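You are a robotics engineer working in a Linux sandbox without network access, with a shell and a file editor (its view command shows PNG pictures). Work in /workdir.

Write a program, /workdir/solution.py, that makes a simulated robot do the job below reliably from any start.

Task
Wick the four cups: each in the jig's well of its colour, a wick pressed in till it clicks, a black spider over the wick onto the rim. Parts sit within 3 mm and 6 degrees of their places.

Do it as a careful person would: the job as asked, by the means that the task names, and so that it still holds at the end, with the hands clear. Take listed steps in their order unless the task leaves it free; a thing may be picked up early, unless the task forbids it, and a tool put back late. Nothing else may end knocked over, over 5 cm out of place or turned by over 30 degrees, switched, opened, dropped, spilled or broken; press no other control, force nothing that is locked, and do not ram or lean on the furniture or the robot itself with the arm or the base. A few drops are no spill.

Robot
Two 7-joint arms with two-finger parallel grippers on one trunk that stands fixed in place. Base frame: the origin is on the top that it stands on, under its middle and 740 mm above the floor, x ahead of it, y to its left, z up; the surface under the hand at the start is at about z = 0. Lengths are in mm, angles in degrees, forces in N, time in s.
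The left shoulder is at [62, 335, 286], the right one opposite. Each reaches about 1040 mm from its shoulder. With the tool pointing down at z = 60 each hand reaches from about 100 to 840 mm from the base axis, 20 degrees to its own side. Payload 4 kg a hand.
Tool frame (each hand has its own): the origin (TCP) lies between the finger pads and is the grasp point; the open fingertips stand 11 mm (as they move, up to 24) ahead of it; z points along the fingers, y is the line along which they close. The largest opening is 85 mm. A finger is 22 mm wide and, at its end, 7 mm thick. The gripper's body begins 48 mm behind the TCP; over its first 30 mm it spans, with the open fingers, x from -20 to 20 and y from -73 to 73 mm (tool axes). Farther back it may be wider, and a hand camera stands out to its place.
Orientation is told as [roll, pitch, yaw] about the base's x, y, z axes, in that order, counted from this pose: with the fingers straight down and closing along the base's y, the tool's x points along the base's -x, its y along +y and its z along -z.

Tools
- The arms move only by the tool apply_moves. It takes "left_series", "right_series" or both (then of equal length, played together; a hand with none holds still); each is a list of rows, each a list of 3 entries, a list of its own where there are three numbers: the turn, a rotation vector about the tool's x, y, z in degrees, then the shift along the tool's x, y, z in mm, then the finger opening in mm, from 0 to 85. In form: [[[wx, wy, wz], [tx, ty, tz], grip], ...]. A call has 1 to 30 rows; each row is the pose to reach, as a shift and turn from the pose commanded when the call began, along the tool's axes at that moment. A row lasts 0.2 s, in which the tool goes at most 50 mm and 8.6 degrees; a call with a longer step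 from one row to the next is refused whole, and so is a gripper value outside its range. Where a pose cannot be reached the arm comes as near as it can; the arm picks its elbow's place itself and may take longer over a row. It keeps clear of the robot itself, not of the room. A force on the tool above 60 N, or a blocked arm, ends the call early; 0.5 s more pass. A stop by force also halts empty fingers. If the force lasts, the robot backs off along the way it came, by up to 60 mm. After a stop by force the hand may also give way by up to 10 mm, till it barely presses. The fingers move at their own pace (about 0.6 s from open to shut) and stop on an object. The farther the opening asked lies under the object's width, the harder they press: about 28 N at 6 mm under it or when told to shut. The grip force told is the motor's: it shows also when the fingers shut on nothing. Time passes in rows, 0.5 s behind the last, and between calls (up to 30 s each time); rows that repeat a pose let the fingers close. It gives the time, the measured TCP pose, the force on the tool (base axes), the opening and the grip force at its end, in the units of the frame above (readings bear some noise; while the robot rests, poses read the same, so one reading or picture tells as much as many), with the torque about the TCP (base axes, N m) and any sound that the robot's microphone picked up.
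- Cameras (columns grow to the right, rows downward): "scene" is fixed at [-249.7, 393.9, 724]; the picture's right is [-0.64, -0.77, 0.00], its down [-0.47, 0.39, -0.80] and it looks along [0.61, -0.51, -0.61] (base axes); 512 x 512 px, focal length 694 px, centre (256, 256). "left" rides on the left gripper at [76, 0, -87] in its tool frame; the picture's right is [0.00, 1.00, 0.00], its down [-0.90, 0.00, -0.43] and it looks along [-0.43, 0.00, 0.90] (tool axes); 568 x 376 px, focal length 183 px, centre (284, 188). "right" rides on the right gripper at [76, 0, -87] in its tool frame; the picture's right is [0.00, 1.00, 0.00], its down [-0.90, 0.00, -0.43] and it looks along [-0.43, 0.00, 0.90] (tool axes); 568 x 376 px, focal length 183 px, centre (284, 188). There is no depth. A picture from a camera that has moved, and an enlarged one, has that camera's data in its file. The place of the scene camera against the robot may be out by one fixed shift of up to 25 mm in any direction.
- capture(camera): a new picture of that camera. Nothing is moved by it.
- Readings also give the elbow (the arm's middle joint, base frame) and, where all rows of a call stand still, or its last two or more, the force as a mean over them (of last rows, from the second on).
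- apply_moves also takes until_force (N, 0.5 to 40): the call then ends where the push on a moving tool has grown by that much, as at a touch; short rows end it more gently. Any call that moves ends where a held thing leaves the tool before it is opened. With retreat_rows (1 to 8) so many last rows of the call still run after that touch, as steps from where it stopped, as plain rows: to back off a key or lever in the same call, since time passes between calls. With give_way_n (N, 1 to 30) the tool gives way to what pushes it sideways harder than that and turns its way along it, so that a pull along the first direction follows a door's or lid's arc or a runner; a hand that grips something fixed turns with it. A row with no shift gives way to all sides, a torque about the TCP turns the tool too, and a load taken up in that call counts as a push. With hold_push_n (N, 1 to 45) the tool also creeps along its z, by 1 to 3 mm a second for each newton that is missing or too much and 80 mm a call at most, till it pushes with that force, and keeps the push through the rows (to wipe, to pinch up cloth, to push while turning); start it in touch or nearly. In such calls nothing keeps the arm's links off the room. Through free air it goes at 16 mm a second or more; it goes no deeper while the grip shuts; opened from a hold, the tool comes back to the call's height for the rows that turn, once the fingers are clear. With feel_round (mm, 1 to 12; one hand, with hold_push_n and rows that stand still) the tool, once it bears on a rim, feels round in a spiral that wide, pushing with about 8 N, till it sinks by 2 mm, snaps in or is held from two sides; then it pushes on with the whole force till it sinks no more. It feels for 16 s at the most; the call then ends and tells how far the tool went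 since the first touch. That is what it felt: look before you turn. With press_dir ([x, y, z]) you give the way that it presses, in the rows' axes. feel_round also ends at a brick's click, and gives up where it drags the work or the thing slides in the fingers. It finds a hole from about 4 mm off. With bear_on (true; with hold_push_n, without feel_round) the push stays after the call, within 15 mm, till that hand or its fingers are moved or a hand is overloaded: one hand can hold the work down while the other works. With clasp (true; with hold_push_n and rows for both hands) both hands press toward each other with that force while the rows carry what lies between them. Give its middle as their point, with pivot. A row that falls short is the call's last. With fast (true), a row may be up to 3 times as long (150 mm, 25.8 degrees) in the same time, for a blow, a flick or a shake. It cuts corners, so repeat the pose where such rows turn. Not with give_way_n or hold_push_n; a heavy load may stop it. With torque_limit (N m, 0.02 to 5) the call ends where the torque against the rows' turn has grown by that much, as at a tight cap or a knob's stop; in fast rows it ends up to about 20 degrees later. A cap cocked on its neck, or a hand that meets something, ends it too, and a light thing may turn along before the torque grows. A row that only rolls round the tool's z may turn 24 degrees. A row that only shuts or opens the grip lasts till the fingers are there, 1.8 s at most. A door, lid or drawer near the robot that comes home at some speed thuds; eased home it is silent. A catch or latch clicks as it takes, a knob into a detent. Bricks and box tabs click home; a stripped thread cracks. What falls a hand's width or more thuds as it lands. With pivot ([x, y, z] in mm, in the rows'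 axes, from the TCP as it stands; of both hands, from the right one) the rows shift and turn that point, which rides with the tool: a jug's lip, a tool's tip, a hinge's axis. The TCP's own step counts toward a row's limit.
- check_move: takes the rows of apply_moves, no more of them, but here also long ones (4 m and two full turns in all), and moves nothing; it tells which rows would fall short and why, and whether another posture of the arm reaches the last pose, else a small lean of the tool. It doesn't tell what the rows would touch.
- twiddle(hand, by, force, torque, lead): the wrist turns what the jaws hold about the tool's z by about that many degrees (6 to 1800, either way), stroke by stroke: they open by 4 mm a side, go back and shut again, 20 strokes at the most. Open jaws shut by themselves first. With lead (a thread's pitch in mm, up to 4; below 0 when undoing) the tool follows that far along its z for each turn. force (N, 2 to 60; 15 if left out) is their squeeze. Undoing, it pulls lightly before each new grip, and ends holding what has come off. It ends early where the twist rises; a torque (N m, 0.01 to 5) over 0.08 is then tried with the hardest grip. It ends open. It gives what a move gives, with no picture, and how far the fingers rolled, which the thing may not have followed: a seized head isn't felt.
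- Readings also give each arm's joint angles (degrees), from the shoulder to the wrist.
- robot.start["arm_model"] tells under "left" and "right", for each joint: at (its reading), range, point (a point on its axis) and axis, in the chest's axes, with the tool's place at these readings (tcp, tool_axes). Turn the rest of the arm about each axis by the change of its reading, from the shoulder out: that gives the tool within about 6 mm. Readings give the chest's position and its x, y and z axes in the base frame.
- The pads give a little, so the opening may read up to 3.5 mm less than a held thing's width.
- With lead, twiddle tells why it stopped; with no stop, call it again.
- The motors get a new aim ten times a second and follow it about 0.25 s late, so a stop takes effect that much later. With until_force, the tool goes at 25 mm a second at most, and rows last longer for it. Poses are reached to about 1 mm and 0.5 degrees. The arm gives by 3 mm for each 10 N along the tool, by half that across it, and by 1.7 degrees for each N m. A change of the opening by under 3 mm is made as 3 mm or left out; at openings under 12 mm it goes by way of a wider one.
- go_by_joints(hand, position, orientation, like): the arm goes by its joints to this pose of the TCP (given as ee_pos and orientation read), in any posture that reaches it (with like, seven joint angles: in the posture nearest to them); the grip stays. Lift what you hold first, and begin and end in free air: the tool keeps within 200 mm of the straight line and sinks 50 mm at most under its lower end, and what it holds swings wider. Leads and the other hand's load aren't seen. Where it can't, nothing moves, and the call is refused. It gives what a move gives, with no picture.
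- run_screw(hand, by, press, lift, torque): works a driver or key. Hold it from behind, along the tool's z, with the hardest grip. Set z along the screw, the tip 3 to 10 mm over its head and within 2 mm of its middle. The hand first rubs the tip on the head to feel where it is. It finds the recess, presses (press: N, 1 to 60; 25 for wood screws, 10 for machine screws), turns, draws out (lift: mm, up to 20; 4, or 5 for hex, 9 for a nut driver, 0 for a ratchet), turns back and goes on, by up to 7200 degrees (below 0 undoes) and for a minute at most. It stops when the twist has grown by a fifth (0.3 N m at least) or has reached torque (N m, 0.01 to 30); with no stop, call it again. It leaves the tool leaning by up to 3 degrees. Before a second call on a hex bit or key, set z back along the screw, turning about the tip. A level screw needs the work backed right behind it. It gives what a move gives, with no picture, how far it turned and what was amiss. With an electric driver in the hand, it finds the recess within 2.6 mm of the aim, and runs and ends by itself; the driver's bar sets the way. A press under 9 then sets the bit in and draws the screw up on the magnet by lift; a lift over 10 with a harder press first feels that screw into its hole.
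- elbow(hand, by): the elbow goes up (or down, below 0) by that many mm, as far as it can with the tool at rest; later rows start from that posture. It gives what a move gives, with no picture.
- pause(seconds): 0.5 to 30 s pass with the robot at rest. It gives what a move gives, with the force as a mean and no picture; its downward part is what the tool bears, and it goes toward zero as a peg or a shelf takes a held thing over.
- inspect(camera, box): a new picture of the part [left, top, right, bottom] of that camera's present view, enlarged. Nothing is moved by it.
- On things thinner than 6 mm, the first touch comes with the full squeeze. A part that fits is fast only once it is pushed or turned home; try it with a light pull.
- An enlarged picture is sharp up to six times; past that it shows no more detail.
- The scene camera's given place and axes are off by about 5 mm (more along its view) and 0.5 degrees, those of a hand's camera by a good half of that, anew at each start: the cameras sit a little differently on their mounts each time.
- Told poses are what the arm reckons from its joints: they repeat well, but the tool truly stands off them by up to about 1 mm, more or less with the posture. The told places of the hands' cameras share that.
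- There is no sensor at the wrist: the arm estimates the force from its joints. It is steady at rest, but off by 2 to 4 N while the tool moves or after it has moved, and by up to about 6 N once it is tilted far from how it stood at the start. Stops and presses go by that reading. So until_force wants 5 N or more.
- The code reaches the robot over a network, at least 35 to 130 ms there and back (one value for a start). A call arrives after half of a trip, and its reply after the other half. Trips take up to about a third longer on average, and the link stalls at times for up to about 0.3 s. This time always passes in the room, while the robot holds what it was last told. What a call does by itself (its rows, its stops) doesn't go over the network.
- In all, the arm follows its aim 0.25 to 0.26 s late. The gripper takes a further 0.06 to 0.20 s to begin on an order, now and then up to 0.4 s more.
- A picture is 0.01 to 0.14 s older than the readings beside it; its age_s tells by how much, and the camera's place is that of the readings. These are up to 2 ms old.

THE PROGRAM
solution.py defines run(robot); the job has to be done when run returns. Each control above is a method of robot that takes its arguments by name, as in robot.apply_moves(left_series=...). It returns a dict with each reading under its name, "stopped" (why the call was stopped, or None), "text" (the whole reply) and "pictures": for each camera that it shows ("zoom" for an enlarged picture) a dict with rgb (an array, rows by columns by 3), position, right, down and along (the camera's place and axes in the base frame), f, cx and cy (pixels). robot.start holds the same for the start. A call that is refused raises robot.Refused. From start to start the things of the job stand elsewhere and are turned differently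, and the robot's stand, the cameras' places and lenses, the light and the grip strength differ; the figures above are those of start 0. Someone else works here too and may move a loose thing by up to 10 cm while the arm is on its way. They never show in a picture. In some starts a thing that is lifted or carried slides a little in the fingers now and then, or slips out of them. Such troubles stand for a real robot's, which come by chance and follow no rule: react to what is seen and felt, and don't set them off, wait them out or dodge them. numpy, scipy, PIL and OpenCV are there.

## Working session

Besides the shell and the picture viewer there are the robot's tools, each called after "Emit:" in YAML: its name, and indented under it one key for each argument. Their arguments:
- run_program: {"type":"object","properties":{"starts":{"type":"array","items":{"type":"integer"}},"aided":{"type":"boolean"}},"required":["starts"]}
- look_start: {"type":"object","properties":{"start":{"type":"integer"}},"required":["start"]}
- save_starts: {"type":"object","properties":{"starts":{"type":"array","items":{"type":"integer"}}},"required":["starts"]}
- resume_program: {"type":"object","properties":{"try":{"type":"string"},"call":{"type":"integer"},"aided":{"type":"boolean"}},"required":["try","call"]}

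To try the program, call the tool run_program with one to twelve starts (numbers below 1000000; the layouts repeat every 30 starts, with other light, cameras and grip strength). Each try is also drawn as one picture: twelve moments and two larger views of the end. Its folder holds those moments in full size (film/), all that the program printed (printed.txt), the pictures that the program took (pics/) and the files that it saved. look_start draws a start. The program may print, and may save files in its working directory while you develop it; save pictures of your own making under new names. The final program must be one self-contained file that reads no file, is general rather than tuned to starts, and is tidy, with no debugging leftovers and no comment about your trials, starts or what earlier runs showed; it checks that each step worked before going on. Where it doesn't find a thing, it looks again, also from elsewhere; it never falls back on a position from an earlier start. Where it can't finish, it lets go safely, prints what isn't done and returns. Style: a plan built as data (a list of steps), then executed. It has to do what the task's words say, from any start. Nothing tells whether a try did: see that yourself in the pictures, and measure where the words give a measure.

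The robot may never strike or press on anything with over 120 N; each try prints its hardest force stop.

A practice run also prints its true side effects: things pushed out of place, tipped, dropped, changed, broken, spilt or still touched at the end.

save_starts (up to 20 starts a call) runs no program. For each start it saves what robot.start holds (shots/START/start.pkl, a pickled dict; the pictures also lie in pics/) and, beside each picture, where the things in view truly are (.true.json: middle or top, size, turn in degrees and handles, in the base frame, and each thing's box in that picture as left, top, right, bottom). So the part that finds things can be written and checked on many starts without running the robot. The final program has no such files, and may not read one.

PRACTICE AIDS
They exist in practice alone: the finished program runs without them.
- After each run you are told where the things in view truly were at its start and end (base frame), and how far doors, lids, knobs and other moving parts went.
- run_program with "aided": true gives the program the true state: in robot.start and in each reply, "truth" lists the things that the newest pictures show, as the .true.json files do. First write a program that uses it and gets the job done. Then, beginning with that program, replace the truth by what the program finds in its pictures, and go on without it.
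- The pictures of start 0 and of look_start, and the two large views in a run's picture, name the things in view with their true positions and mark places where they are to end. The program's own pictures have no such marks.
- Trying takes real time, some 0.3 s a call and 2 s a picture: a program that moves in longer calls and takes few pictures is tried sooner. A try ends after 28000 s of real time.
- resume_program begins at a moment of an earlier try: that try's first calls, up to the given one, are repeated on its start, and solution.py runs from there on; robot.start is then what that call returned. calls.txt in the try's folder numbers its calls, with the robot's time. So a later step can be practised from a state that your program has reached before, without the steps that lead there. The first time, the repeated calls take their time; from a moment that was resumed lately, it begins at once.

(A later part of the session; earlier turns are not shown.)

View /workdir/runs/009_start2/film.png

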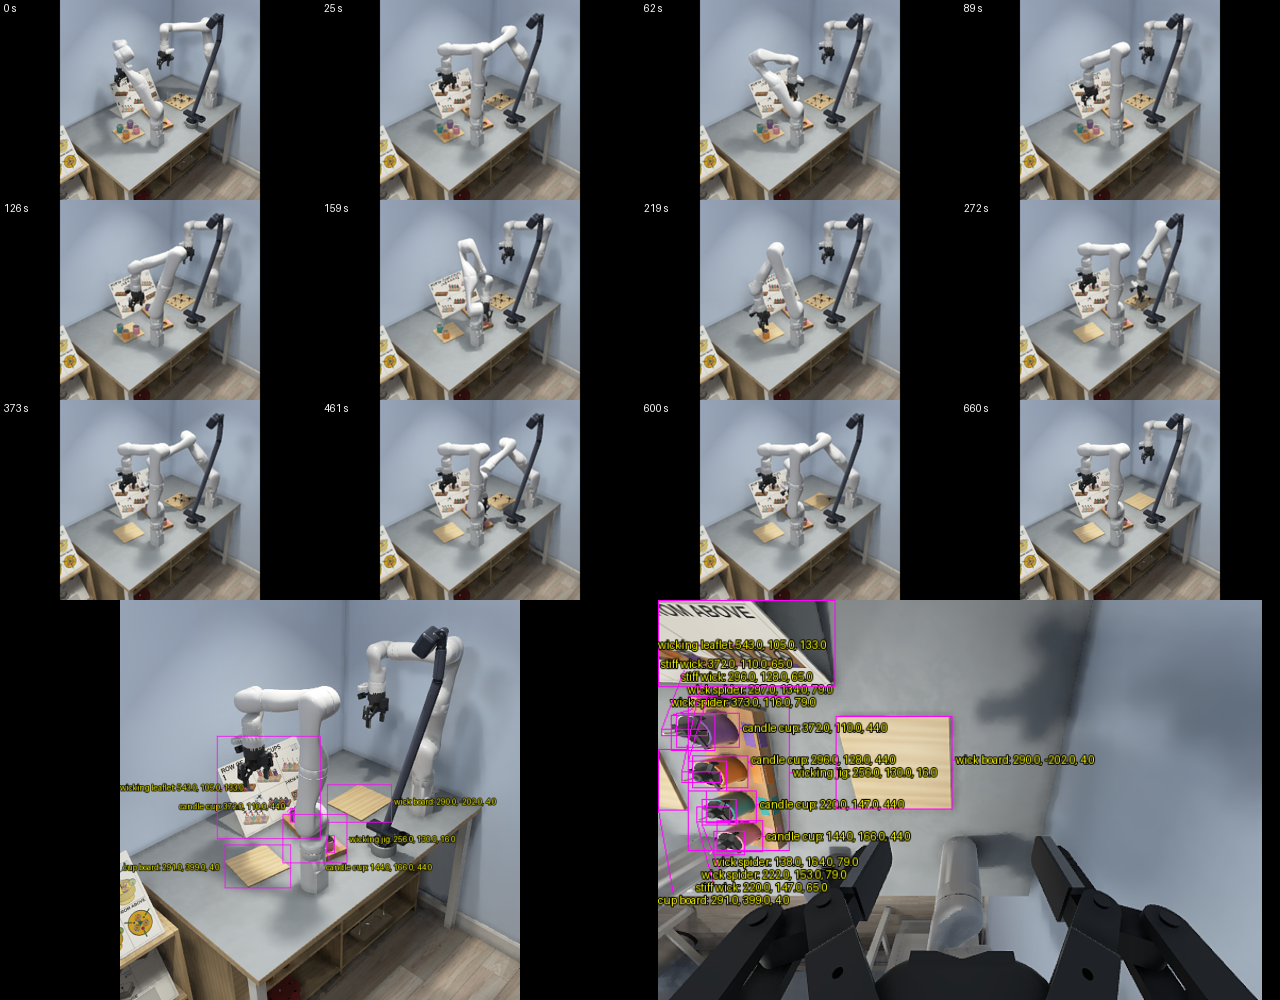

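```bash
cd /workdir && awk '$1>255 && $1<300 || $1>447 && $1<520 || $1>550 && $1<572' runs/009_start2/dev.log | grep -v scan | cut -c1-170; grep -E "lower|press" runs/009_start2/dev.log | cut -c13-90 | tr '\n' ';'; ls runs/009_start2
```

```text
 260.6 p069 plan right to [143.2 166.6  19. ] yaw15.8 polar[508.  81. 107.  -5.  -0.]
 263.7 p070 measure  wick@[ 217.4 -118.2    8.3] yaw-0 lean0.7 s0.82
 271.6 p071 measure  wick@[ 217.5 -118.3    8.3] yaw-0 lean0.7 s0.82
 277.0 p071 take r[ 217.  -118.2   96.5] w2.7
 284.7 p072 in hand shift [ 0.7  0.3 -1.3] turn [ 0.2 -0.1 -0. ]
 285.8 p073 aim_at [144.6 165.3  19. ] yaw75.8
 294.8 p073     heard snap
 294.8 p073 lower above 2.3 F[ 0.   0.5 -0.3]
 295.9 p073 press True F[ 0.2  0.4 -0.4] foot [145.1 166.6  21.4]
 299.9 p074 sits_right the wick for the pink well  wick@[144.5 166.4  19. ] yaw76 lean0.7 s0.87 seat [143.2 166.6  19. ] yaw75.8
 447.5 p106 measure  spider@[ 266.7 -196.4    8.3] yaw111 lean0.2 s0.74
 448.8 p106 take r[ 268.9 -195.5   46.4] w16.0
 458.5 p107 in hand shift [0.6 0.6 0.5] turn [-0.3  0.1  0.2]
 459.6 p108 aim_at [144.5 165.7  67. ] yaw75.8
 467.1 p108 lower above 0.2 F[-0.1 -0.8  0.3]
 470.4 p109 sits_right the spider for the pink well  spider@[144.3 164.9  67. ] yaw75 lean0.7 s0.75 seat [143.2 166.6  67. ] yaw75.8
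 479.4 p113 plan right to [218.8 147.5  67. ] yaw75.8 polar[529.  73. 104.  18.   4.]
 483.1 p114 measure  spider@[ 329.6 -186.2    8.8] yaw-0 lean0.2 s0.76
 490.2 p115 measure  spider@[ 329.4 -186.4    8.4] yaw-0 lean0.1 s0.76
 495.8 p115 take r[ 330.3 -186.    44.7] w15.3
 504.1 p116 in hand shift [ 0.3  0.5 -0.4] turn [ 0.1  0.4 -0.7]
 505.2 p117 aim_at [220.4 146.3  67. ] yaw75.8
 513.0 p117 lower above 0.1 F[ 0.1 -0.2  2. ]
 516.3 p118 sits_right the spider for the teal well None seat [218.8 147.5  67. ] yaw75.8
 556.1 p126 take l[220.2 146.1 104.6] w15.3
 559.6 p127 in hand shift [-0.7  0.5  1.4] turn [ 0.2 -0.2 -0.4]
 560.7 p128 aim_at [219.4 146.8  67. ] yaw75.8
 567.3 p128 lower above -0.1 F[ 1.2 -0.7 -0.8]
 570.6 p129 sits_right the spider for the teal well  spider@[219.6 147.2  67.8] yaw75 lean0.7 s0.75 seat [218.8 147.5  67. ] yaw75.8
lower above -0.2 F[ 0.3  2.1 -0.7];lower above -0.4 F[ 0.4 -0.2  0.3];lower above -0.4 F[-0.4  1.4  0.6];lower above 0.1 F[-0.9 -1.   1.4];lower above 2.3 F[ 0.   0.5 -0.3];press True F[ 0.2  0.4 -0.4] foot [145.1 166.6  21.4];lower above 1.1 F[0.2 1.  1.6];press True F[-1.6 -1.6  9.9] foot [220.7 146.   18.9];lower above 0.7 F[-0.6  0.1  1. ];press True F[-1.  -1.9  8.7] foot [297.2 128.8  18.6];lower above 1.8 F[ 0.8 -0.3  0.9];press True F[-0.3 -2.3  8.9] foot [372.1 109.8  19.4];lower above 0.2 F[-0.1 -0.8  0.3];lower above 0.1 F[ 0.1 -0.2  2. ];lower above -0.1 F[ 1.2 -0.7 -0.8];lower above 0.0 F[ 0.2 -0.6  1.2];lower above 0.8 F[0.8 0.1 1. ];calls.txt
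dev.log
film
film.png
pics
printed.txt
solution.py
```

```bash
cd /workdir; wc -l dev/src/*.py; cat dev/src/10_head.py dev/src/20_motion.py
```

```text
  120 dev/src/10_head.py
  213 dev/src/20_motion.py
  344 dev/src/30_vision.py
  228 dev/src/35_things.py
  509 dev/src/40_job.py
 1414 total
"""Wick four candle cups: cups into their wells, wicks clicked in, spiders onto the rims.

Lengths are in mm, angles in degrees, forces in N; places are in the robot's base frame.
A tool attitude is told as a heading (the way its camera side faces) and a tilt (about the
line along which the fingers close, the camera side going down).
"""
from dataclasses import dataclass, field
from itertools import permutations

import cv2
import numpy as np
from scipy import ndimage, optimize
from scipy.spatial.transform import Rotation

# The jig, in its own frame: x along the row of wells, y away from the labels.
JIG_HALF = (162.0, 52.0)
JIG_TOP = 32.0
WELL_X = (-117.0, -39.0, 39.0, 117.0)
WELL_Y = 8.0
WELL_FLOOR = 14.0
LABEL_Y = -38.0
LABEL_HALF = (22.0, 9.0)

# The parts; heights count from a part's foot.
BOARD_TOP = 8.0
BOARD_HALVES = ((90.0, 90.0), (110.0, 100.0))
CUP_RADIUS, CUP_HEIGHT = 26.0, 60.0
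WICK_RADIUS, WICK_HEIGHT = 10.0, 92.0
SPIDER_RADIUS, SPIDER_HEIGHT = 30.0, 25.0
RIM = WELL_FLOOR + CUP_HEIGHT
WICK_SEAT = 19.0
SPIDER_SEAT = RIM - 7.0

# The leaflet leans back on its stand.
LEAFLET_HALF, LEAFLET_TOP, LEAFLET_LEAN = 210.0, 265.0, 0.5

# The robot.
UPPER_ARM, FOREARM, WRIST = 420.8, 314.5, 309.5
SHOULDER = {"left": np.array([62.0, 335.0, 286.0]), "right": np.array([62.0, -335.0, 286.0])}
FINGERS_DOWN = np.diag([-1.0, 1.0, -1.0])
UP = np.array([0.0, 0.0, 1.0])

# Heights: of a parked hand, of empty fingers on their way, and of a carried part's foot.
HIGH, FREE_AIR, CARRY_HEIGHT = 330.0, 130.0, 30.0


class Setback(Exception):
    """A step did not work out; it may be tried anew."""


def wrap(angle, period=360.0):
    return (angle + period / 2) % period - period / 2


def along(angle):
    """Level unit vector(s) of a heading."""
    angle = np.radians(angle)
    return np.stack([np.cos(angle), np.sin(angle), np.zeros_like(angle)], -1)


def bearing(vector):
    return float(np.degrees(np.arctan2(vector[1], vector[0])))


def turn(rotvec):
    return Rotation.from_rotvec(rotvec, degrees=True).as_matrix()


def spin(angle):
    return turn([0.0, 0.0, angle])


def attitude(heading, tilt=0.0):
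    return spin(heading - 180.0) @ turn([0.0, -tilt, 0.0]) @ FINGERS_DOWN


def apart(a, b):
    """Level distance between two places."""
    return float(np.hypot(a[0] - b[0], a[1] - b[1]))


@dataclass
class Pose:
    """A place and axes (the columns of R)."""
    p: np.ndarray
    R: np.ndarray = field(default_factory=lambda: np.eye(3))

    def __matmul__(self, other):
        return Pose(self.p + self.R @ other.p, self.R @ other.R)

    def inverse(self):
        return Pose(-self.R.T @ self.p, self.R.T)

    def points(self, local):
        return np.asarray(local, float) @ self.R.T + self.p

    def shifted(self, by):
        return Pose(self.p + by, self.R)

    def at_height(self, z):
        return Pose(np.array([self.p[0], self.p[1], z]), self.R)

    def offset_to(self, other):
        """Turn and shift, along this pose's axes, that lead to the other pose."""
        return (Rotation.from_matrix(self.R.T @ other.R).as_rotvec(degrees=True),
                self.R.T @ (other.p - self.p))

    @property
    def yaw(self):
        return bearing(self.R[:, 0])

    @property
    def lean(self):
        return float(np.degrees(np.arccos(np.clip(self.R[2, 2], -1, 1))))


def upright(x, y, z, yaw=0.0):
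    return Pose(np.array([x, y, z], float), spin(yaw))


# ---------------------------------------------------------------- reach and clearance

def fingertip(opening):
    """How far the fingertips stand ahead of the TCP."""
    return min(24.0, np.sqrt(57.15 ** 2 - (opening / 2 - 4.9) ** 2) - 32.0)


def strain(side, pose):
    """How awkward a pose is for an arm with its elbow up; infinite if it is out of reach."""
    span = pose.p - WRIST * pose.R[:, 2] - SHOULDER[side]
    reach = np.linalg.norm(span)
    if not 258.0 < reach < 715.0:
        return np.inf
    ahead = span / reach
    across = np.cross(UP, ahead)
    across /= np.linalg.norm(across)
    part = (reach ** 2 + UPPER_ARM ** 2 - FOREARM ** 2) / (2 * reach)
    elbow = part * ahead + np.sqrt(UPPER_ARM ** 2 - part ** 2) * np.cross(ahead, across)
    hinge = np.cross((span - elbow) / FOREARM, pose.R[:, 2])
    bend = np.degrees(np.arctan2(np.linalg.norm(hinge), (span - elbow) @ pose.R[:, 2] / FOREARM))
    twist = np.degrees(np.arctan2(np.linalg.norm(np.cross(across, hinge)), across @ hinge))
    roll = np.degrees(np.arctan2(hinge @ pose.R[:, 0], -hinge @ pose.R[:, 1]))
    if not 12.0 < bend < 110.0 or twist > 100.0 or abs(roll) > 135.0:
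        return np.inf
    return (max(0.0, 270.0 - reach) + max(0.0, 22.0 - bend) + max(0.0, bend - 100.0)
            + (twist / 30.0) ** 2 + (roll / 50.0) ** 2)


def block(x, y, z, step=8.0):
    """Points that fill a box given by its three ranges."""
    axes = [np.linspace(lo, hi, int(np.ceil((hi - lo) / step)) + 1) for lo, hi in (x, y, z)]
    return np.stack(np.meshgrid(*axes), -1).reshape(-1, 3)


def hand_points(opening):
    """Points in the tool frame that outline the fingers, the gripper, its camera and the wrist."""
    tip, inner = fingertip(opening), opening / 2
    finger = np.vstack([block((-11, 11), (inner, inner + 7), (tip - 8, tip)),
                        block((-8, 8), (inner + 7, inner + 14), (tip - 38, tip - 10)),
                        block((-14, 14), (inner + 10, inner + 31), (tip - 70, tip - 45), 10)])
    return np.vstack([finger, finger * [1, -1, 1],
                      block((-20, 20), (-62, 62), (-78, -48), 14),
                      block((58, 94), (-16, 16), (-105, -69), 12),
                      block((-45, 85), (-48, 48), (-190, -130), 33),
                      block((-40, 40), (-40, 40), (-350, -230), 40)])


class Room:
    """A map of how high things stand on the table, drawn from their convex solids."""
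    CELL, CORNER, SIZE = 2.0, np.array([-200.0, -1000.0]), np.array([600, 1000])

    def __init__(self, solids):
        self.maps = {0: np.zeros(self.SIZE[::-1], np.float32)}
        for solid in sorted(solids, key=lambda solid: solid[:, 2].max()):
            cv2.fillConvexPoly(self.maps[0], cv2.convexHull(self.cells(solid)), float(solid[:, 2].max()))

    def cells(self, points):
        return np.clip(np.rint((points[:, :2] - self.CORNER) / self.CELL), 0, self.SIZE - 1).astype(np.int32)

    def ground(self, points, margin=0):
        """The height of the highest thing within a margin of each point."""
        if margin not in self.maps:
            disc = cv2.getStructuringElement(cv2.MORPH_ELLIPSE, (2 * int(margin / self.CELL) + 1,) * 2)
            self.maps[margin] = cv2.dilate(self.maps[0], disc)
        column, row = self.cells(points).T
        return self.maps[margin][row, column]

    def rise(self, points, margin, level=0.0):
        """How far the points must go up to clear, by a margin, all that stands above a level."""
        ground = self.ground(points, margin)
        return float(np.max(np.where(ground > level + 1.0, ground + margin, -np.inf) - points[:, 2]))


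# ---------------------------------------------------------------- moving

def subdivide(path, step, angle_step=7.5):
    """Poses along path(0..1), close enough together to be rows of a move."""
    for count in range(1, 400):
        poses = [path(k / count) for k in range(count + 1)]
        steps = [a.offset_to(b) for a, b in zip(poses, poses[1:])]
        if all(np.linalg.norm(w) <= angle_step and np.linalg.norm(t) <= step for w, t in steps):
            break
    return poses[1:]


def line(start, end, step=40.0):
    w, _ = start.offset_to(end)
    return subdivide(lambda s: Pose(start.p + s * (end.p - start.p), start.R @ turn(s * w)), step)


class Arm:
    """One arm: its readings, the pose it was last told, and its ways of moving."""

    def __init__(self, robot, side):
        self.robot, self.side = robot, side
        self.heard = []
        self.note(robot.start)
        self.aim = self.pose
        self.opening = 85.0
        self.holds = None
        self.camera = Camera(self)

    def note(self, reply):
        def read(name):
            return np.array(reply[f"{self.side}_{name}"], float)
        R = Rotation.from_euler("xyz", read("orientation"), degrees=True).as_matrix()
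        self.pose = Pose(read("ee_pos"), R @ FINGERS_DOWN)
        self.force, self.joints, self.elbow = read("force"), read("joint angles"), read("elbow")
        self.width = float(read("width"))
        self.stopped = reply["stopped"]
        if reply.get("heard"):
            self.heard.append(str(reply["heard"]))

    def follow(self, poses, **options):
        """Pass through the poses; tells whether the last one was reached."""
        for first in range(0, len(poses), 30):
            part = poses[first:first + 30]
            rows = [[w.tolist(), t.tolist(), self.opening]
                    for w, t in (self.aim.offset_to(pose) for pose in part)]
            reply = self.robot.apply_moves(**{f"{self.side}_series": rows}, **options)
            self.note(reply)
            self.aim = part[-1]
            fell_short = any("out of reach" in key for key in reply)
            if self.stopped or fell_short:
                self.aim = self.pose
                return False
        return True

    def pass_through(self, poses):
        if not self.follow(poses):
            raise Setback(f"the {self.side} hand: {self.stopped or 'out of reach'}")

    def go(self, pose, step=35.0):
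        """Go straight to a pose through free air."""
        if max(np.linalg.norm(part) for part in self.aim.offset_to(pose)) > 0.05:
            self.pass_through(line(self.aim, pose, step))

    def rest(self):
        self.note(self.robot.pause(seconds=0.5))

    def settle(self, pose):
        """Go to a pose and take out the error that the readings show."""
        self.go(pose, step=20.0)
        for _ in range(2):
            self.rest()
            error = pose.p - self.pose.p
            if np.linalg.norm(error) < 0.4:
                break
            self.go(self.aim.shifted(error))

    def feel(self, shift, force=7.0):
        """Move slowly by a shift until the hand meets something; tells whether it ended early."""
        return not self.follow(line(self.aim, self.aim.shifted(shift), 5.0), until_force=force)

    def grip(self, opening):
        self.opening = float(opening)
        self.follow([self.aim])

    def outward(self, place):
        return bearing(np.asarray(place) - SHOULDER[self.side])

    def polar(self, pose):
        """The wrist's distance and bearing from the shoulder, and the tool's height and attitude."""
        span = pose.p - WRIST * pose.R[:, 2] - SHOULDER[self.side]
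        heading = bearing(pose.R[:, 1]) + 90.0
        tilt = np.degrees(np.arctan2(-pose.R[2, 0], -pose.R[2, 2]))
        return np.array([np.hypot(span[0], span[1]), bearing(span), pose.p[2],
                         wrap(heading - bearing(span)), tilt])

    def arc(self, start, end, step=35.0):
        """A way round the shoulder on which the wrist never rolls through its limit."""
        a, b = self.polar(start), self.polar(end)
        roll = self.joints[6] * (1.0 if self.side == "left" else -1.0)
        if abs(a[3]) > 120.0 and abs(roll) > 100.0 and a[3] * roll > 0:
            a[3] -= 360.0 * np.sign(a[3])

        def plain(q):
            R = attitude(q[1] + q[3], q[4])
            return Pose(SHOULDER[self.side] + q[0] * along(q[1]) + WRIST * R[:, 2], R).at_height(q[2])
        rests = [plain(a).offset_to(start), plain(b).offset_to(end)]

        def path(s):
            w, t = ((1 - s) * u + s * v for u, v in zip(*rests))
            return plain(a + s * (b - a)) @ Pose(t, turn(w))
        return subdivide(path, step)

    def travel(self, goal, room, load=None):
        """Go to a pose over whatever stands in the way; a load is carried slowly and low."""
        points, floor, step = hand_points(self.opening), FREE_AIR, 35.0
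        if load is not None:
            points, floor, step = np.vstack([points, load]), CARRY_HEIGHT, 16.0
        way = [self.aim] + self.arc(self.aim, goal, step)
        rises = [max(room.rise(pose.points(points), 12), floor - pose.points(points)[:, 2].min()) for pose in way]
        needed = np.array([pose.p[2] for pose in way]) + rises
        needed = np.maximum(np.where(needed > 2 * HIGH, 0.0, needed), min(self.aim.p[2], goal.p[2]))
        needed[[0, -1]] = np.maximum(needed[[0, -1]], [self.aim.p[2], goal.p[2]])
        rows_apart = np.abs(np.subtract.outer(np.arange(len(way)), np.arange(len(way))))
        heights = np.max(needed - 0.8 * step * np.maximum(rows_apart - 1, 0), axis=1)
        way = [pose.at_height(z) for pose, z in zip(way, heights)]
        self.go(way[0], step)
        self.pass_through(way[1:])
        self.go(goal, step)
        if load is None:
            self.keep_elbow_up()

    def keep_elbow_up(self):
        span = self.pose.p - WRIST * self.pose.R[:, 2] - SHOULDER[self.side]
        aside = np.cross(along(bearing(span)), self.elbow - SHOULDER[self.side])[2]
        if abs(aside) > 110.0:
            self.note(self.robot.elbow(hand=self.side, by=120.0))
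            self.aim = self.pose
```

```bash
cd /workdir; cat dev/src/30_vision.py dev/src/35_things.py
```

```text
# ---------------------------------------------------------------- shapes

def ring(radius, z, x=0.0, y=0.0):
    """A closed level circle."""
    return radius * along(np.linspace(0.0, 360.0, 41)) + [x, y, z]


def rectangle(half, z, x=0.0, y=0.0):
    corners = np.array([[1, 1, 0], [-1, 1, 0], [-1, -1, 0], [1, -1, 0], [1, 1, 0]])
    return corners * [half[0], half[1], 0.0] + [x, y, z]


def lathe(*profile):
    """The corners of a convex round body with the given (radius, z) profile."""
    return np.vstack([ring(radius, z)[:-1] for radius, z in profile])


def box(x, y, z):
    return np.array([[a, b, c] for a in x for b in y for c in z], float)


def dots(curve, spacing):
    """Evenly spaced points of a curve, and its direction at each."""
    length = np.append(0.0, np.cumsum(np.linalg.norm(np.diff(curve, axis=0), axis=1)))
    count = max(2, int(length[-1] / spacing))
    at = (np.arange(count) + 0.5) * length[-1] / count
    piece = np.searchsorted(length, at) - 1
    direction = (curve[piece + 1] - curve[piece]) / np.diff(length)[piece, None]
    return curve[piece] + direction * (at - length[piece])[:, None], direction


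def any_edge(step):
    return np.linalg.norm(step, axis=-1)


def dark_inside(step):
    return step[..., 0]


def bright_inside(step):
    return -step[..., 0]


def colour_edge(step):
    return np.linalg.norm(step * [0.55, 1.0, 1.0], axis=-1)


@dataclass
class Shape:
    """Convex solids whose joint silhouette shows, and closed curves that show from above.

    contrast tells how much a step of colour, from inside to outside, looks like its edge.
    """
    solids: list
    marks: list
    contrast: callable
    spacing: float

    def placed(self, pose):
        return [pose.points(solid) for solid in self.solids]


def gripper_solids(opening):
    """Convex solids in the tool frame that cover what the hand's camera sees of the gripper."""
    tip, inner = fingertip(opening), opening / 2
    knuckle = box((-16, 16), (inner - 1, inner + 25), (tip - 43, tip - 60))
    finger = [box((-12, 12), (inner - 0.5, inner + 9), (tip + 1, tip - 43)),
              np.vstack([box((-9, 9), (inner + 5, inner + 15), (tip - 8,)),
                         box((-15, 15), (inner + 5, inner + 28), (tip - 45,))]),
              np.vstack([knuckle, box((-21, 21), (5, 50), (-85, -100))]),
              np.vstack([knuckle, box((-15, 15), (50, 75), (-65, -100))])]
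    return finger + [solid * [1, -1, 1] for solid in finger] + [box((-38, 38), (-45, 45), (-66, -130))]


# ---------------------------------------------------------------- pictures

TO_SHADE_AND_HUE = np.array([[1 / 3, 1 / 3, 1 / 3], [0.71, -0.71, 0.0], [0.41, 0.41, -0.82]], np.float32)


class View:
    """A picture with its camera and the solids that block its sight.

    Colours are logarithms (shade and two hue axes), so that shadow and colour cast only add to them.
    """

    def __init__(self, picture, mount, blinds=()):
        axes = np.column_stack([picture[name] for name in ("right", "down", "along")])
        self.told = Pose(np.array(picture["position"], float), axes)
        self.eye = self.told @ mount
        self.f, self.middle = float(picture["f"]), np.array([picture["cx"], picture["cy"]], float)
        rgb = np.asarray(picture["rgb"], np.float32)
        self.size = np.array(rgb.shape[1::-1])
        rgb = rgb * (190.0 / max(float(np.percentile(rgb, 80)), 4.0))
        grain = float(np.median(np.abs(rgb - cv2.GaussianBlur(rgb, (0, 0), 1.5))))
        self.blur = float(np.clip(0.5 + 0.13 * grain, 0.7, 2.2))
        self.colour = np.log(cv2.GaussianBlur(rgb, (0, 0), self.blur) + 25.0) @ TO_SHADE_AND_HUE.T
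        self.faint = 0.04 + 0.006 * grain
        self.open = np.ones(rgb.shape[:2], np.uint8)
        for solid in blinds:
            if self.depth(solid).max() > 10.0:
                hull = cv2.convexHull(np.clip(self.project(solid), -2e4, 2e4).astype(np.int32))
                cv2.fillConvexPoly(self.open, hull, 0)

    def depth(self, points):
        return (points - self.eye.p) @ self.eye.R[:, 2]

    def project(self, points):
        local = (points - self.eye.p) @ self.eye.R
        return self.middle + self.f * local[..., :2] / np.maximum(local[..., 2:], 5.0)

    def scale(self, points):
        """Pixels to the millimetre."""
        return self.f / np.maximum(self.depth(points), 5.0)

    def read(self, pixels, image=None):
        grid = np.clip(pixels - 0.5, -9.0, 9e3).astype(np.float32).reshape(len(pixels), -1, 2)
        values = cv2.remap(self.colour if image is None else image, grid, None, cv2.INTER_LINEAR,
                           borderMode=cv2.BORDER_REPLICATE)
        return values.reshape(pixels.shape[:-1] + values.shape[2:])

    def shows(self, pixels):
        inside = np.all((pixels > 3.0) & (pixels < self.size - 3.0), axis=-1)
        column, row = np.moveaxis(np.clip(pixels, 0, self.size - 1).astype(int), -1, 0)
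        return inside & (self.open[row, column] > 0)

    def colour_at(self, points):
        """The middle colour at those of the points that show, or None."""
        pixels = self.project(points)
        seen = self.shows(pixels)
        return np.median(self.read(pixels[seen]), axis=0) if seen.sum() >= 3 else None

    def outline(self, shape, pose):
        """The shape's edge points that show (in its own frame), their normals in the picture,
        and the share of its outline that they make up."""
        hulls = [solid[cv2.convexHull(self.project(pose.points(solid)).astype(np.float32),
                                      returnPoints=False)[:, 0]] for solid in shape.solids]
        above = pose.inverse().points(self.eye.p)[2]
        curves = ([np.vstack([hull, hull[:1]]) for hull in hulls]
                  + [mark for mark in shape.marks if above > mark[0, 2]])
        polygons = [self.project(pose.points(curve)) for curve in curves]
        found, whole = [], 0
        for index, (curve, polygon) in enumerate(zip(curves, polygons)):
            points, direction = dots(curve, shape.spacing)
            pixels = self.project(pose.points(points))
            tangent = self.project(pose.points(points + 0.1 * direction)) - pixels
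            sense = np.sign(cv2.contourArea(polygon.astype(np.float32), oriented=True))
            normals = sense * tangent[:, ::-1] * [1, -1] / (np.linalg.norm(tangent, axis=1)[:, None] + 1e-9)
            free = np.ones(len(points), bool)
            for other in range(len(hulls)):
                if index < len(hulls) and other != index:
                    free &= ~enclosed(pixels + 2.0 * normals, polygons[other])
            whole += free.sum()
            free &= self.shows(pixels) & self.shows(pixels + 3.0 * normals)
            found.append(np.hstack([points, normals])[free])
        found = np.vstack(found)
        return found[:, :3], found[:, 3:], len(found) / max(whole, 1)

    def edges(self, points, normals, reach, contrast, keep=5):
        """The likeliest edges across each outline point: their offsets in pixels, and weights."""
        half = int(np.ceil(reach * np.median(self.scale(points)))) + 3
        offsets = np.arange(-half, half + 1.0)
        probes = self.project(points)[:, None] + offsets[:, None] * normals[:, None]
        profile = self.read(probes)
        strength = contrast(profile[:, 2:] - profile[:, :-2]) * (0.6 + 0.6 * self.blur)
        before, here, after = strength[:, :-2], strength[:, 1:-1], strength[:, 2:]
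        peak = (here > before) & (here >= after) & (here > 0) & self.shows(probes[:, 2:-2])
        place = offsets[2:-2] + 0.5 * (before - after) / np.minimum(before - 2 * here + after, -1e-6)
        weight = peak * here ** 2 / (here ** 2 + self.faint ** 2)
        best = np.argsort(-weight, axis=1)[:, :keep]
        return np.take_along_axis(place * peak, best, 1), np.take_along_axis(weight, best, 1)


class Camera:
    """The camera on a hand."""

    def __init__(self, arm):
        self.arm = arm
        self.mount = Pose(np.zeros(3))
        self.whole = View(self.picture(), self.mount)
        self.place = arm.pose.inverse() @ self.whole.told

    def picture(self, box=None):
        robot, side = self.arm.robot, self.arm.side
        if box is None:
            return robot.capture(camera=side)["pictures"][side]
        return robot.inspect(camera=side, box=box)["pictures"]["zoom"]

    def look(self, points=None, blinds=()):
        """A view, enlarged on the points if there are any; a dim one is the mean of several pictures."""
        self.arm.rest()
        box = None
        if points is not None:
            self.whole.eye = self.arm.pose @ self.place @ self.mount
            pixels = self.whole.project(points)
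            low = np.clip(pixels.min(0) - 8.0, 0.0, self.whole.size - 60.0)
            high = np.clip(pixels.max(0) + 8.0, low + 40.0, self.whole.size)
            box = [int(value) for value in (*low, *high)]
        pictures = [self.picture(box)]
        if np.percentile(pictures[0]["rgb"], 80) < 60:
            pictures += [self.picture(box) for _ in range(3)]
        mean = dict(pictures[0], rgb=np.mean([picture["rgb"] for picture in pictures], axis=0))
        gripper = [self.arm.pose.points(solid) for solid in gripper_solids(self.arm.width)]
        return View(mean, self.mount, gripper + list(blinds))


def enclosed(points, polygon):
    """Which points lie in a closed convex polygon."""
    side, to = np.diff(polygon, axis=0), points[:, None] - polygon[:-1]
    cross = side[:, 0] * to[..., 1] - side[:, 1] * to[..., 0]
    return np.all(cross >= 0, axis=1) | np.all(cross <= 0, axis=1)


# ---------------------------------------------------------------- fitting a shape to pictures

@dataclass
class Sighting:
    """A fitted pose, the share of its visible outline that lies on edges, the share that is
    visible, and for each view the matched points, normals, pixels and weights."""
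    pose: Pose
    support: float = 0.0
    seen: float = 0.0
    matches: list = field(default_factory=list)


def freedom(x=0.0, y=0.0, z=0.0, roll=0.0, pitch=0.0, yaw=0.0):
    """How far a pose may be off, along and about the axes of a frame."""
    return np.array([x, y, z, roll, pitch, yaw], float)


def nudged(pose, frame, change):
    """The pose shifted along, and turned about, the axes of a frame."""
    return frame @ Pose(change[:3], turn(change[3:])) @ frame.inverse() @ pose


def consensus(slopes, offsets, weights, blur, drift, spread, rng):
    """The change, in units of the prior's spread, that lays most outline points on an edge."""
    def agreement(changes, width):
        miss = offsets - (changes @ slopes.T)[..., None]
        return miss, weights * np.exp(-0.5 * (miss / (width * blur[:, None])) ** 2)

    def merit(changes, width):
        return (agreement(changes, width)[1].max(-1).mean(-1)
                - 0.004 * np.sum((changes + drift) ** 2, axis=1))
    changes = rng.uniform(-1.0, 1.0, (600 if spread > 0.5 else 60, len(drift))) * 1.6 * spread
    changes[0] = 0.0
    width = max(1.0, 0.25 * spread * np.median(np.linalg.norm(slopes, axis=1) / blur))
    changes = changes[np.argsort(-merit(changes, width))[:12]]
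    for width in np.geomspace(width, 1.0, 8):
        miss, fit = agreement(changes, width)
        fit = fit / (fit.sum(-1, keepdims=True) + 0.15) / (width * blur[:, None]) ** 2 / 4.0
        normal = np.einsum("sn,ni,nj->sij", fit.sum(-1), slopes, slopes) + np.eye(len(drift))
        pull = (fit * miss).sum(-1) @ slopes - changes - drift
        changes = changes + np.linalg.solve(normal, pull[..., None])[..., 0]
    best = changes[np.argmax(merit(changes, 1.0))]
    return best, agreement(best[None], 1.0)[1][0]


def fit(shape, guess, views, leeway, frame=None):
    """Lay a shape's outline on the edges in the views, starting from a guess with that leeway."""
    frame = frame or Pose(guess.p)
    axes = np.diag(leeway)[leeway > 0]
    drift, rng = np.zeros(len(axes)), np.random.default_rng(0)
    sighting = Sighting(guess)
    for spread in (1.0, 0.3, 0.1):
        pose, rows, shares = sighting.pose, [], []
        for view in views:
            points, normals, share = view.outline(shape, pose)
            shares.append(share)
            if len(points) < 12:
                continue
            pixels, scale = view.project(pose.points(points)), view.scale(pose.points(points))
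            moved = [nudged(guess, frame, drift @ axes + 0.05 * axis).points(points) for axis in axes]
            slopes = 20.0 * np.sum((view.project(np.array(moved)) - pixels) * normals, axis=-1).T
            reach = 1.0 + 1.8 * spread * np.percentile(np.linalg.norm(slopes, axis=1) / scale, 80)
            offsets, weights = view.edges(pose.points(points), normals, reach, shape.contrast)
            blur = np.hypot(0.55 + 0.2 * view.blur, 0.25 * scale)
            rows.append((slopes, offsets, weights, blur, (view, points, normals, pixels)))
        if not rows:
            return Sighting(guess)
        change, agreed = consensus(*(np.concatenate([row[k] for row in rows]) for k in range(4)),
                                   drift, spread, rng)
        drift = drift + change
        sighting = Sighting(nudged(guess, frame, drift @ axes), float(agreed.max(1).mean()), max(shares))
    for (_, offsets, _, _, (view, points, normals, pixels)), part in zip(
            rows, np.split(agreed, np.cumsum([len(row[0]) for row in rows]))):
        chosen = np.take_along_axis(offsets, part.argmax(1)[:, None], 1)
        sighting.matches.append((view, points, normals, pixels + chosen * normals, part.max(1)))
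    return sighting


def likely_places(view, curves, level, centre, radius, pixel, yaws, count):
    """Where level curves lie best on a view's edges, for a thing standing at that level."""
    steps = np.arange(-radius, radius + pixel, pixel)
    x, y = np.meshgrid(centre[0] + steps, centre[1] + steps)
    ground = np.stack([x, y, np.full_like(x, level + np.vstack(curves)[:, 2].mean())], -1)
    pixels = view.project(ground)
    shown = view.shows(pixels) & (view.depth(ground) > 30.0)
    if not shown.any():
        return []
    shrink = pixel * float(np.median(view.scale(ground[shown])))
    top = view.read(pixels, cv2.GaussianBlur(view.colour, (0, 0), max(0.3, 0.5 * shrink)))
    gx, gy = (cv2.Sobel(top, -1, a, 1 - a) / 4.0 for a in (1, 0))
    power = (np.sum(gx ** 2 + gy ** 2, -1) + view.faint ** 2) / (cv2.erode(shown.astype(np.uint8), None) + 1e-9)
    fields = [(np.sum(gx ** 2 - gy ** 2, -1) / power).astype(np.float32),
              (np.sum(2 * gx * gy, -1) / power).astype(np.float32)]
    points, direction = (np.vstack(part) for part in zip(*(dots(curve, pixel) for curve in curves)))
    half = int(np.linalg.norm(points[:, :2], axis=1).max() / pixel) + 2
    best, best_yaw = np.zeros(x.shape, np.float32), np.zeros(x.shape)
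    for yaw in yaws:
        column, row = np.rint(points @ spin(yaw).T / pixel + half).astype(int).T[:2]
        across = 2 * (np.arctan2(direction[:, 1], direction[:, 0]) + np.radians(yaw + 90.0))
        score = np.zeros_like(best)
        for edge_field, wave in zip(fields, (np.cos(across), np.sin(across))):
            kernel = np.zeros((2 * half + 1,) * 2, np.float32)
            np.add.at(kernel, (row, column), wave / len(points))
            score += cv2.filter2D(edge_field, -1, kernel, borderType=cv2.BORDER_CONSTANT)
        best_yaw[score > best] = yaw
        best = np.maximum(best, score)
    rows, columns = np.nonzero((best == ndimage.maximum_filter(best, 7)) & (best > 0.12))
    order = np.argsort(-best[rows, columns])[:count]
    return [upright(x[r, c], y[r, c], level, best_yaw[r, c]) for r, c in zip(rows[order], columns[order])]


def true_mount(sightings):
    """How a camera sits on its mount, and where the jig stands, from several sightings of the jig."""
    matches = [match for sighting in sightings for match in sighting.matches]
    rough = sightings[-1].pose

    def unpack(q):
        return (Pose(3.0 * q[:3], turn(0.4 * q[3:6])),
                upright(*(rough.p[:2] + 10.0 * q[6:8]), 0.0, rough.yaw + 2.0 * q[8]))

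    def misses(q):
        mount, jig = unpack(q)
        parts = [q]
        for view, points, normals, pixels, weights in matches:
            view.eye = view.told @ mount
            miss = np.sum((view.project(jig.points(points)) - pixels) * normals, axis=1)
            parts.append(weights * miss / view.scale(jig.points(points)))
        return np.concatenate(parts)
    solution = optimize.least_squares(misses, np.zeros(9), loss="soft_l1")
    return *unpack(solution.x), float(np.sqrt(np.mean(solution.fun[9:] ** 2)))


# ---------------------------------------------------------------- the things

def threefold(solid):
    return [solid @ spin(angle).T for angle in (0.0, 120.0, 240.0)]


def strip(half_width, start, end, z):
    """The two long sides of a bar that lies along x."""
    return [np.array([[start, y, z], [end, y, z]]) for y in (-half_width, half_width)]


def leaflet_slice(low, high):
    return np.vstack([box((LEAFLET_LEAN * z,), (-LEAFLET_HALF, LEAFLET_HALF), (z,)) for z in (low, high)])


ROBOT_SOLIDS = [lathe((radius, 0.0), (radius, top)) + [x, y, 0.0] for x, y, radius, top in
                ((0, 0, 50, 900), (45, 0, 35, 95), (60, 330, 50, 330), (60, -330, 50, 330))]
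JIG_SOLID = box((-JIG_HALF[0], JIG_HALF[0]), (-JIG_HALF[1], JIG_HALF[1]), (0.0, JIG_TOP))
JIG = Shape([], [rectangle(JIG_HALF, JIG_TOP)]
            + [rectangle(LABEL_HALF, JIG_TOP, x, LABEL_Y) for x in WELL_X]
            + [ring(26.8, JIG_TOP, x, WELL_Y) for x in WELL_X], any_edge, 5.0)
LEAFLET = Shape([leaflet_slice(0.0, LEAFLET_TOP)], [], bright_inside, 6.0)

# A colour's tint on a label against the jig's wood, and its hue on a cup's rim against the cup's inside.
LABEL_TINT = {"pink": (0.06, -0.26), "teal": (-0.54, -0.51), "orange": (0.08, 0.21), "purple": (0.01, -0.56)}
RIM_HUE = {"pink": 0.0, "teal": -148.0, "orange": 59.0, "purple": -67.0}


@dataclass
class Rest:
    """A way in which a part can lie on a level top: its pose, and its edges as seen from above."""
    pose: Pose
    curves: list
    yaws: np.ndarray
    pixel: float
    leeway: np.ndarray


@dataclass(eq=False)
class Kind:
    """A kind of part: how it looks, how it is held and where it belongs."""
    name: str
    shape: Shape
    shape_in_well: Shape
    standing: Rest
    lying: Rest
    support: float          # the least share of its outline that has to lie on edges
    period: float           # the turn after which it looks the same; 0 if it is round
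    radius: float
    height: float
    width: float            # of what the fingers close on
    opening: float
    squeeze: float
    finger_heights: tuple   # of the fingertips over its foot: when it stands, when it lies
    finger_depth: float     # how far the fingertips reach past the pinch
    hover: float            # its foot's height before it goes in
    seat: float


UPRIGHT = upright(0.0, 0.0, 0.0)
CUP_SHAPE = Shape([lathe((25.9, 0.0), (25.9, 59.0), (25.2, CUP_HEIGHT))], [ring(24.0, CUP_HEIGHT)], colour_edge, 2.0)
WICK_DISC = Shape([lathe((WICK_RADIUS, 0.0), (WICK_RADIUS, 1.0), (2.5, 4.0))], [], any_edge, 1.0)
SPIDER_SHAPE = Shape([lathe((7.7, 7.0), (7.7, 23.7), (2.3, SPIDER_HEIGHT))]
                     + threefold(box((0.0, SPIDER_RADIUS), (-3.3, 3.3), (7.3, 9.8)))
                     + threefold(np.vstack([box((26.3, SPIDER_RADIUS), (-3.3, 3.3), (7.3,)),
                                            box((28.3, SPIDER_RADIUS), (-3.3, 3.3), (0.0,))])),
                     [], dark_inside, 1.0)

CUP = Kind(
    "cup", CUP_SHAPE, CUP_SHAPE,
    Rest(UPRIGHT, [ring(23.5, CUP_HEIGHT)], np.zeros(1), 1.5, freedom(2, 2)),
    Rest(Pose(np.array([-30.0, 0.0, CUP_RADIUS]), turn([0.0, 90.0, 0.0])), strip(26.5, -30.0, 30.0, CUP_RADIUS),
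         np.arange(0.0, 180.0, 5.0), 2.5, freedom(10, 3, yaw=5)),
    support=0.45, period=0.0, radius=CUP_RADIUS, height=CUP_HEIGHT, width=52.0, opening=66.0, squeeze=46.0,
    finger_heights=(34.0, 18.0), finger_depth=10.0, hover=JIG_TOP + 12.0, seat=WELL_FLOOR)
WICK = Kind(
    "wick", Shape(WICK_DISC.solids + [lathe((1.6, 4.0), (1.6, 91.5))], [], any_edge, 1.0),
    Shape([lathe((1.6, 40.0), (1.6, 91.5))], [], any_edge, 1.0),
    Rest(UPRIGHT, [ring(WICK_RADIUS, 1.0)], np.zeros(1), 1.0, freedom(2, 2)),
    Rest(Pose(np.array([-46.0, 0.0, WICK_RADIUS]), turn([0.0, 95.2, 0.0])), strip(1.6, -42.0, 46.0, 5.5),
         np.arange(0.0, 180.0, 2.0), 1.0, freedom(8, 1.5, yaw=2.5)),
    support=0.55, period=0.0, radius=WICK_RADIUS, height=WICK_HEIGHT, width=3.0, opening=24.0, squeeze=0.0,
    finger_heights=(64.0, 26.0), finger_depth=14.0, hover=RIM + 12.0, seat=WICK_SEAT)
SPIDER = Kind(
    "spider", SPIDER_SHAPE, SPIDER_SHAPE,
    Rest(UPRIGHT, [leg for side in strip(3.6, 8.0, SPIDER_RADIUS, 9.0) for leg in threefold(side)],
         np.arange(0.0, 120.0, 6.0), 1.2, freedom(2, 2, yaw=5)),
    None,
    support=0.52, period=120.0, radius=SPIDER_RADIUS, height=SPIDER_HEIGHT, width=15.4, opening=30.0, squeeze=8.0,
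    finger_heights=(12.0, 12.0), finger_depth=4.0, hover=WICK_SEAT + WICK_HEIGHT + 12.0, seat=SPIDER_SEAT)
KINDS = (CUP, WICK, SPIDER)


@dataclass(eq=False)
class Part:
    kind: Kind
    pose: Pose
    colour: str = None
    support: float = 0.0

    @property
    def solids(self):
        return self.kind.shape.placed(self.pose)

    @property
    def corners(self):
        return np.vstack(self.solids)

    def surroundings(self, margin):
        """Points that span the part and a margin round it."""
        return np.vstack([self.corners[::5] + shift for shift in margin * along(np.arange(0.0, 360.0, 90.0))])

    @property
    def middle(self):
        return self.pose.points(UP * self.kind.height / 2)

    @property
    def level(self):
        """The height of what it rests on."""
        return float(self.corners[:, 2].min())

    @property
    def lies(self):
        return self.pose.lean > 50.0


# ---------------------------------------------------------------- recognising

def cup_colour(view, pose):
    """The colour of a cup's rim or, if its mouth is turned away, of its wall; None if it has none."""
    if pose.inverse().points(view.eye.p)[2] > CUP_HEIGHT + 30.0:
        painted, plain = ring(25.0, 59.7), lathe((20.0, CUP_HEIGHT), (14.0, CUP_HEIGHT))
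    else:
        painted, plain = lathe((12.0, 20.0), (12.0, 40.0)), lathe((48.0, -15.0), (48.0, 75.0))
    painted, plain = view.colour_at(pose.points(painted)), view.colour_at(pose.points(plain))
    if painted is None or plain is None or np.linalg.norm((painted - plain)[1:]) < 0.04:
        return None
    hue = bearing((painted - plain)[1:])
    return min(RIM_HUE, key=lambda name: abs(wrap(RIM_HUE[name] - hue)))


def recognise(kind, views, guess, leeway, frame=None, shape=None):
    """The part of that kind which the views show near a guessed pose, or None."""
    sighting = fit(shape or kind.shape, guess, views, leeway, frame)
    if sighting.support < kind.support or sighting.seen < 0.25:
        return None
    part = Part(kind, sighting.pose, support=sighting.support)
    if kind is CUP:
        part.colour = next(filter(None, (cup_colour(view, part.pose) for view in views)), None)
        return part if part.colour else None
    if kind is WICK and shape is None:
        return part if fit(WICK_DISC, part.pose, views, freedom(0.3, 0.3)).support > 0.45 else None
    return part


def candidates(kind, rest, view, centre, radius, level):
    """Rough sightings of parts that rest in that way at about that level around a place."""
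    found = []
    for place in likely_places(view, rest.curves, level, centre, radius, rest.pixel, rest.yaws, 10):
        for about in (0.0, 180.0) if rest is kind.lying else (0.0,):
            guess = place @ upright(0.0, 0.0, 0.0, about) @ rest.pose
            sighting = fit(kind.shape, guess, [view], rest.leeway + freedom(z=1.0), place)
            if sighting.support > 0.7 * kind.support and sighting.seen > 0.25:
                found.append(Part(kind, sighting.pose, support=sighting.support))
    return distinct(found)


def distinct(parts):
    """The best supported of those sightings that overlap."""
    kept = []
    for part in sorted(filter(None, parts), key=lambda part: -part.support):
        if all(np.linalg.norm(part.middle - other.middle) > part.kind.radius + 8.0 for other in kept):
            kept.append(part)
    return kept


def read_labels(views, jig):
    """The labels' colours along the jig, and how badly their tints match those colours."""
    tints = []
    for x in WELL_X:
        label = jig.points(block((x - 16, x + 16), (-43, -33), (JIG_TOP, JIG_TOP), 5.0))
        wood = jig.points(np.vstack([block((at - 2, at + 2), (-46, -30), (JIG_TOP, JIG_TOP), 4.0)
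                                     for at in (x - 31, x + 31)]))
        pairs = [(view.colour_at(label), view.colour_at(wood)) for view in views]
        steps = [(a - b)[1:] for a, b in pairs if a is not None and b is not None]
        tints.append(np.median(steps, axis=0) if steps else None)

    def mismatch(colours):
        return np.mean([0.25 if tint is None else np.linalg.norm(tint - LABEL_TINT[colour])
                        for tint, colour in zip(tints, colours)])
    colours = min(permutations(LABEL_TINT), key=mismatch)
    return colours, mismatch(colours)


def find_jig(view, centre):
    places = likely_places(view, JIG.marks, 0.0, centre, 330.0, 3.0, np.arange(0.0, 360.0, 3.0), 5)
    sightings = [fit(JIG, place, [view], freedom(4, 4, 4, 0.5, 0.5, 2)) for place in places]
    rated = [(sighting.support * np.sqrt(sighting.seen) - read_labels([view], sighting.pose)[1], sighting)
             for sighting in sightings if sighting.support > 0.5]
    rating, sighting = max(rated, key=lambda pair: pair[0], default=(0.0, None))
    return sighting if rating > 0.3 else None


def find_leaflet(view, centre):
    foot = [np.array([[0.0, -LEAFLET_HALF, 0.0], [0.0, LEAFLET_HALF, 0.0]])]
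    places = likely_places(view, foot, 0.0, centre, 280.0, 3.0, np.arange(-30.0, 31.0, 2.0), 12)
    sightings = [fit(LEAFLET, place, [view], freedom(5, 40, yaw=2), place) for place in places]
    best = max(sightings, key=lambda sighting: sighting.support * np.sqrt(sighting.seen), default=None)
    return best.pose if best and best.support > 0.5 and best.seen > 0.25 else None


def find_boards(view, centre, radius):
    """The solids of the boards around a place."""
    found = []
    for half in BOARD_HALVES:
        shape = Shape([], [rectangle(half, BOARD_TOP)], colour_edge, 4.0)
        solid = box((-half[0], half[0]), (-half[1], half[1]), (0.0, BOARD_TOP))
        for place in likely_places(view, shape.marks, 0.0, centre, radius, 3.0, np.arange(0.0, 180.0, 3.0), 3):
            sighting = fit(shape, place, [view], freedom(3, 3, yaw=2))
            if sighting.support > 0.5 and sighting.seen > 0.6:
                found.append((sighting.support, sighting.pose.points(solid)))
    boards = []
    for _, solid in sorted(found, key=lambda pair: -pair[0]):
        if all(apart(solid.mean(0), other.mean(0)) > 150.0 for other in boards):
            boards.append(solid)
    return boards
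```

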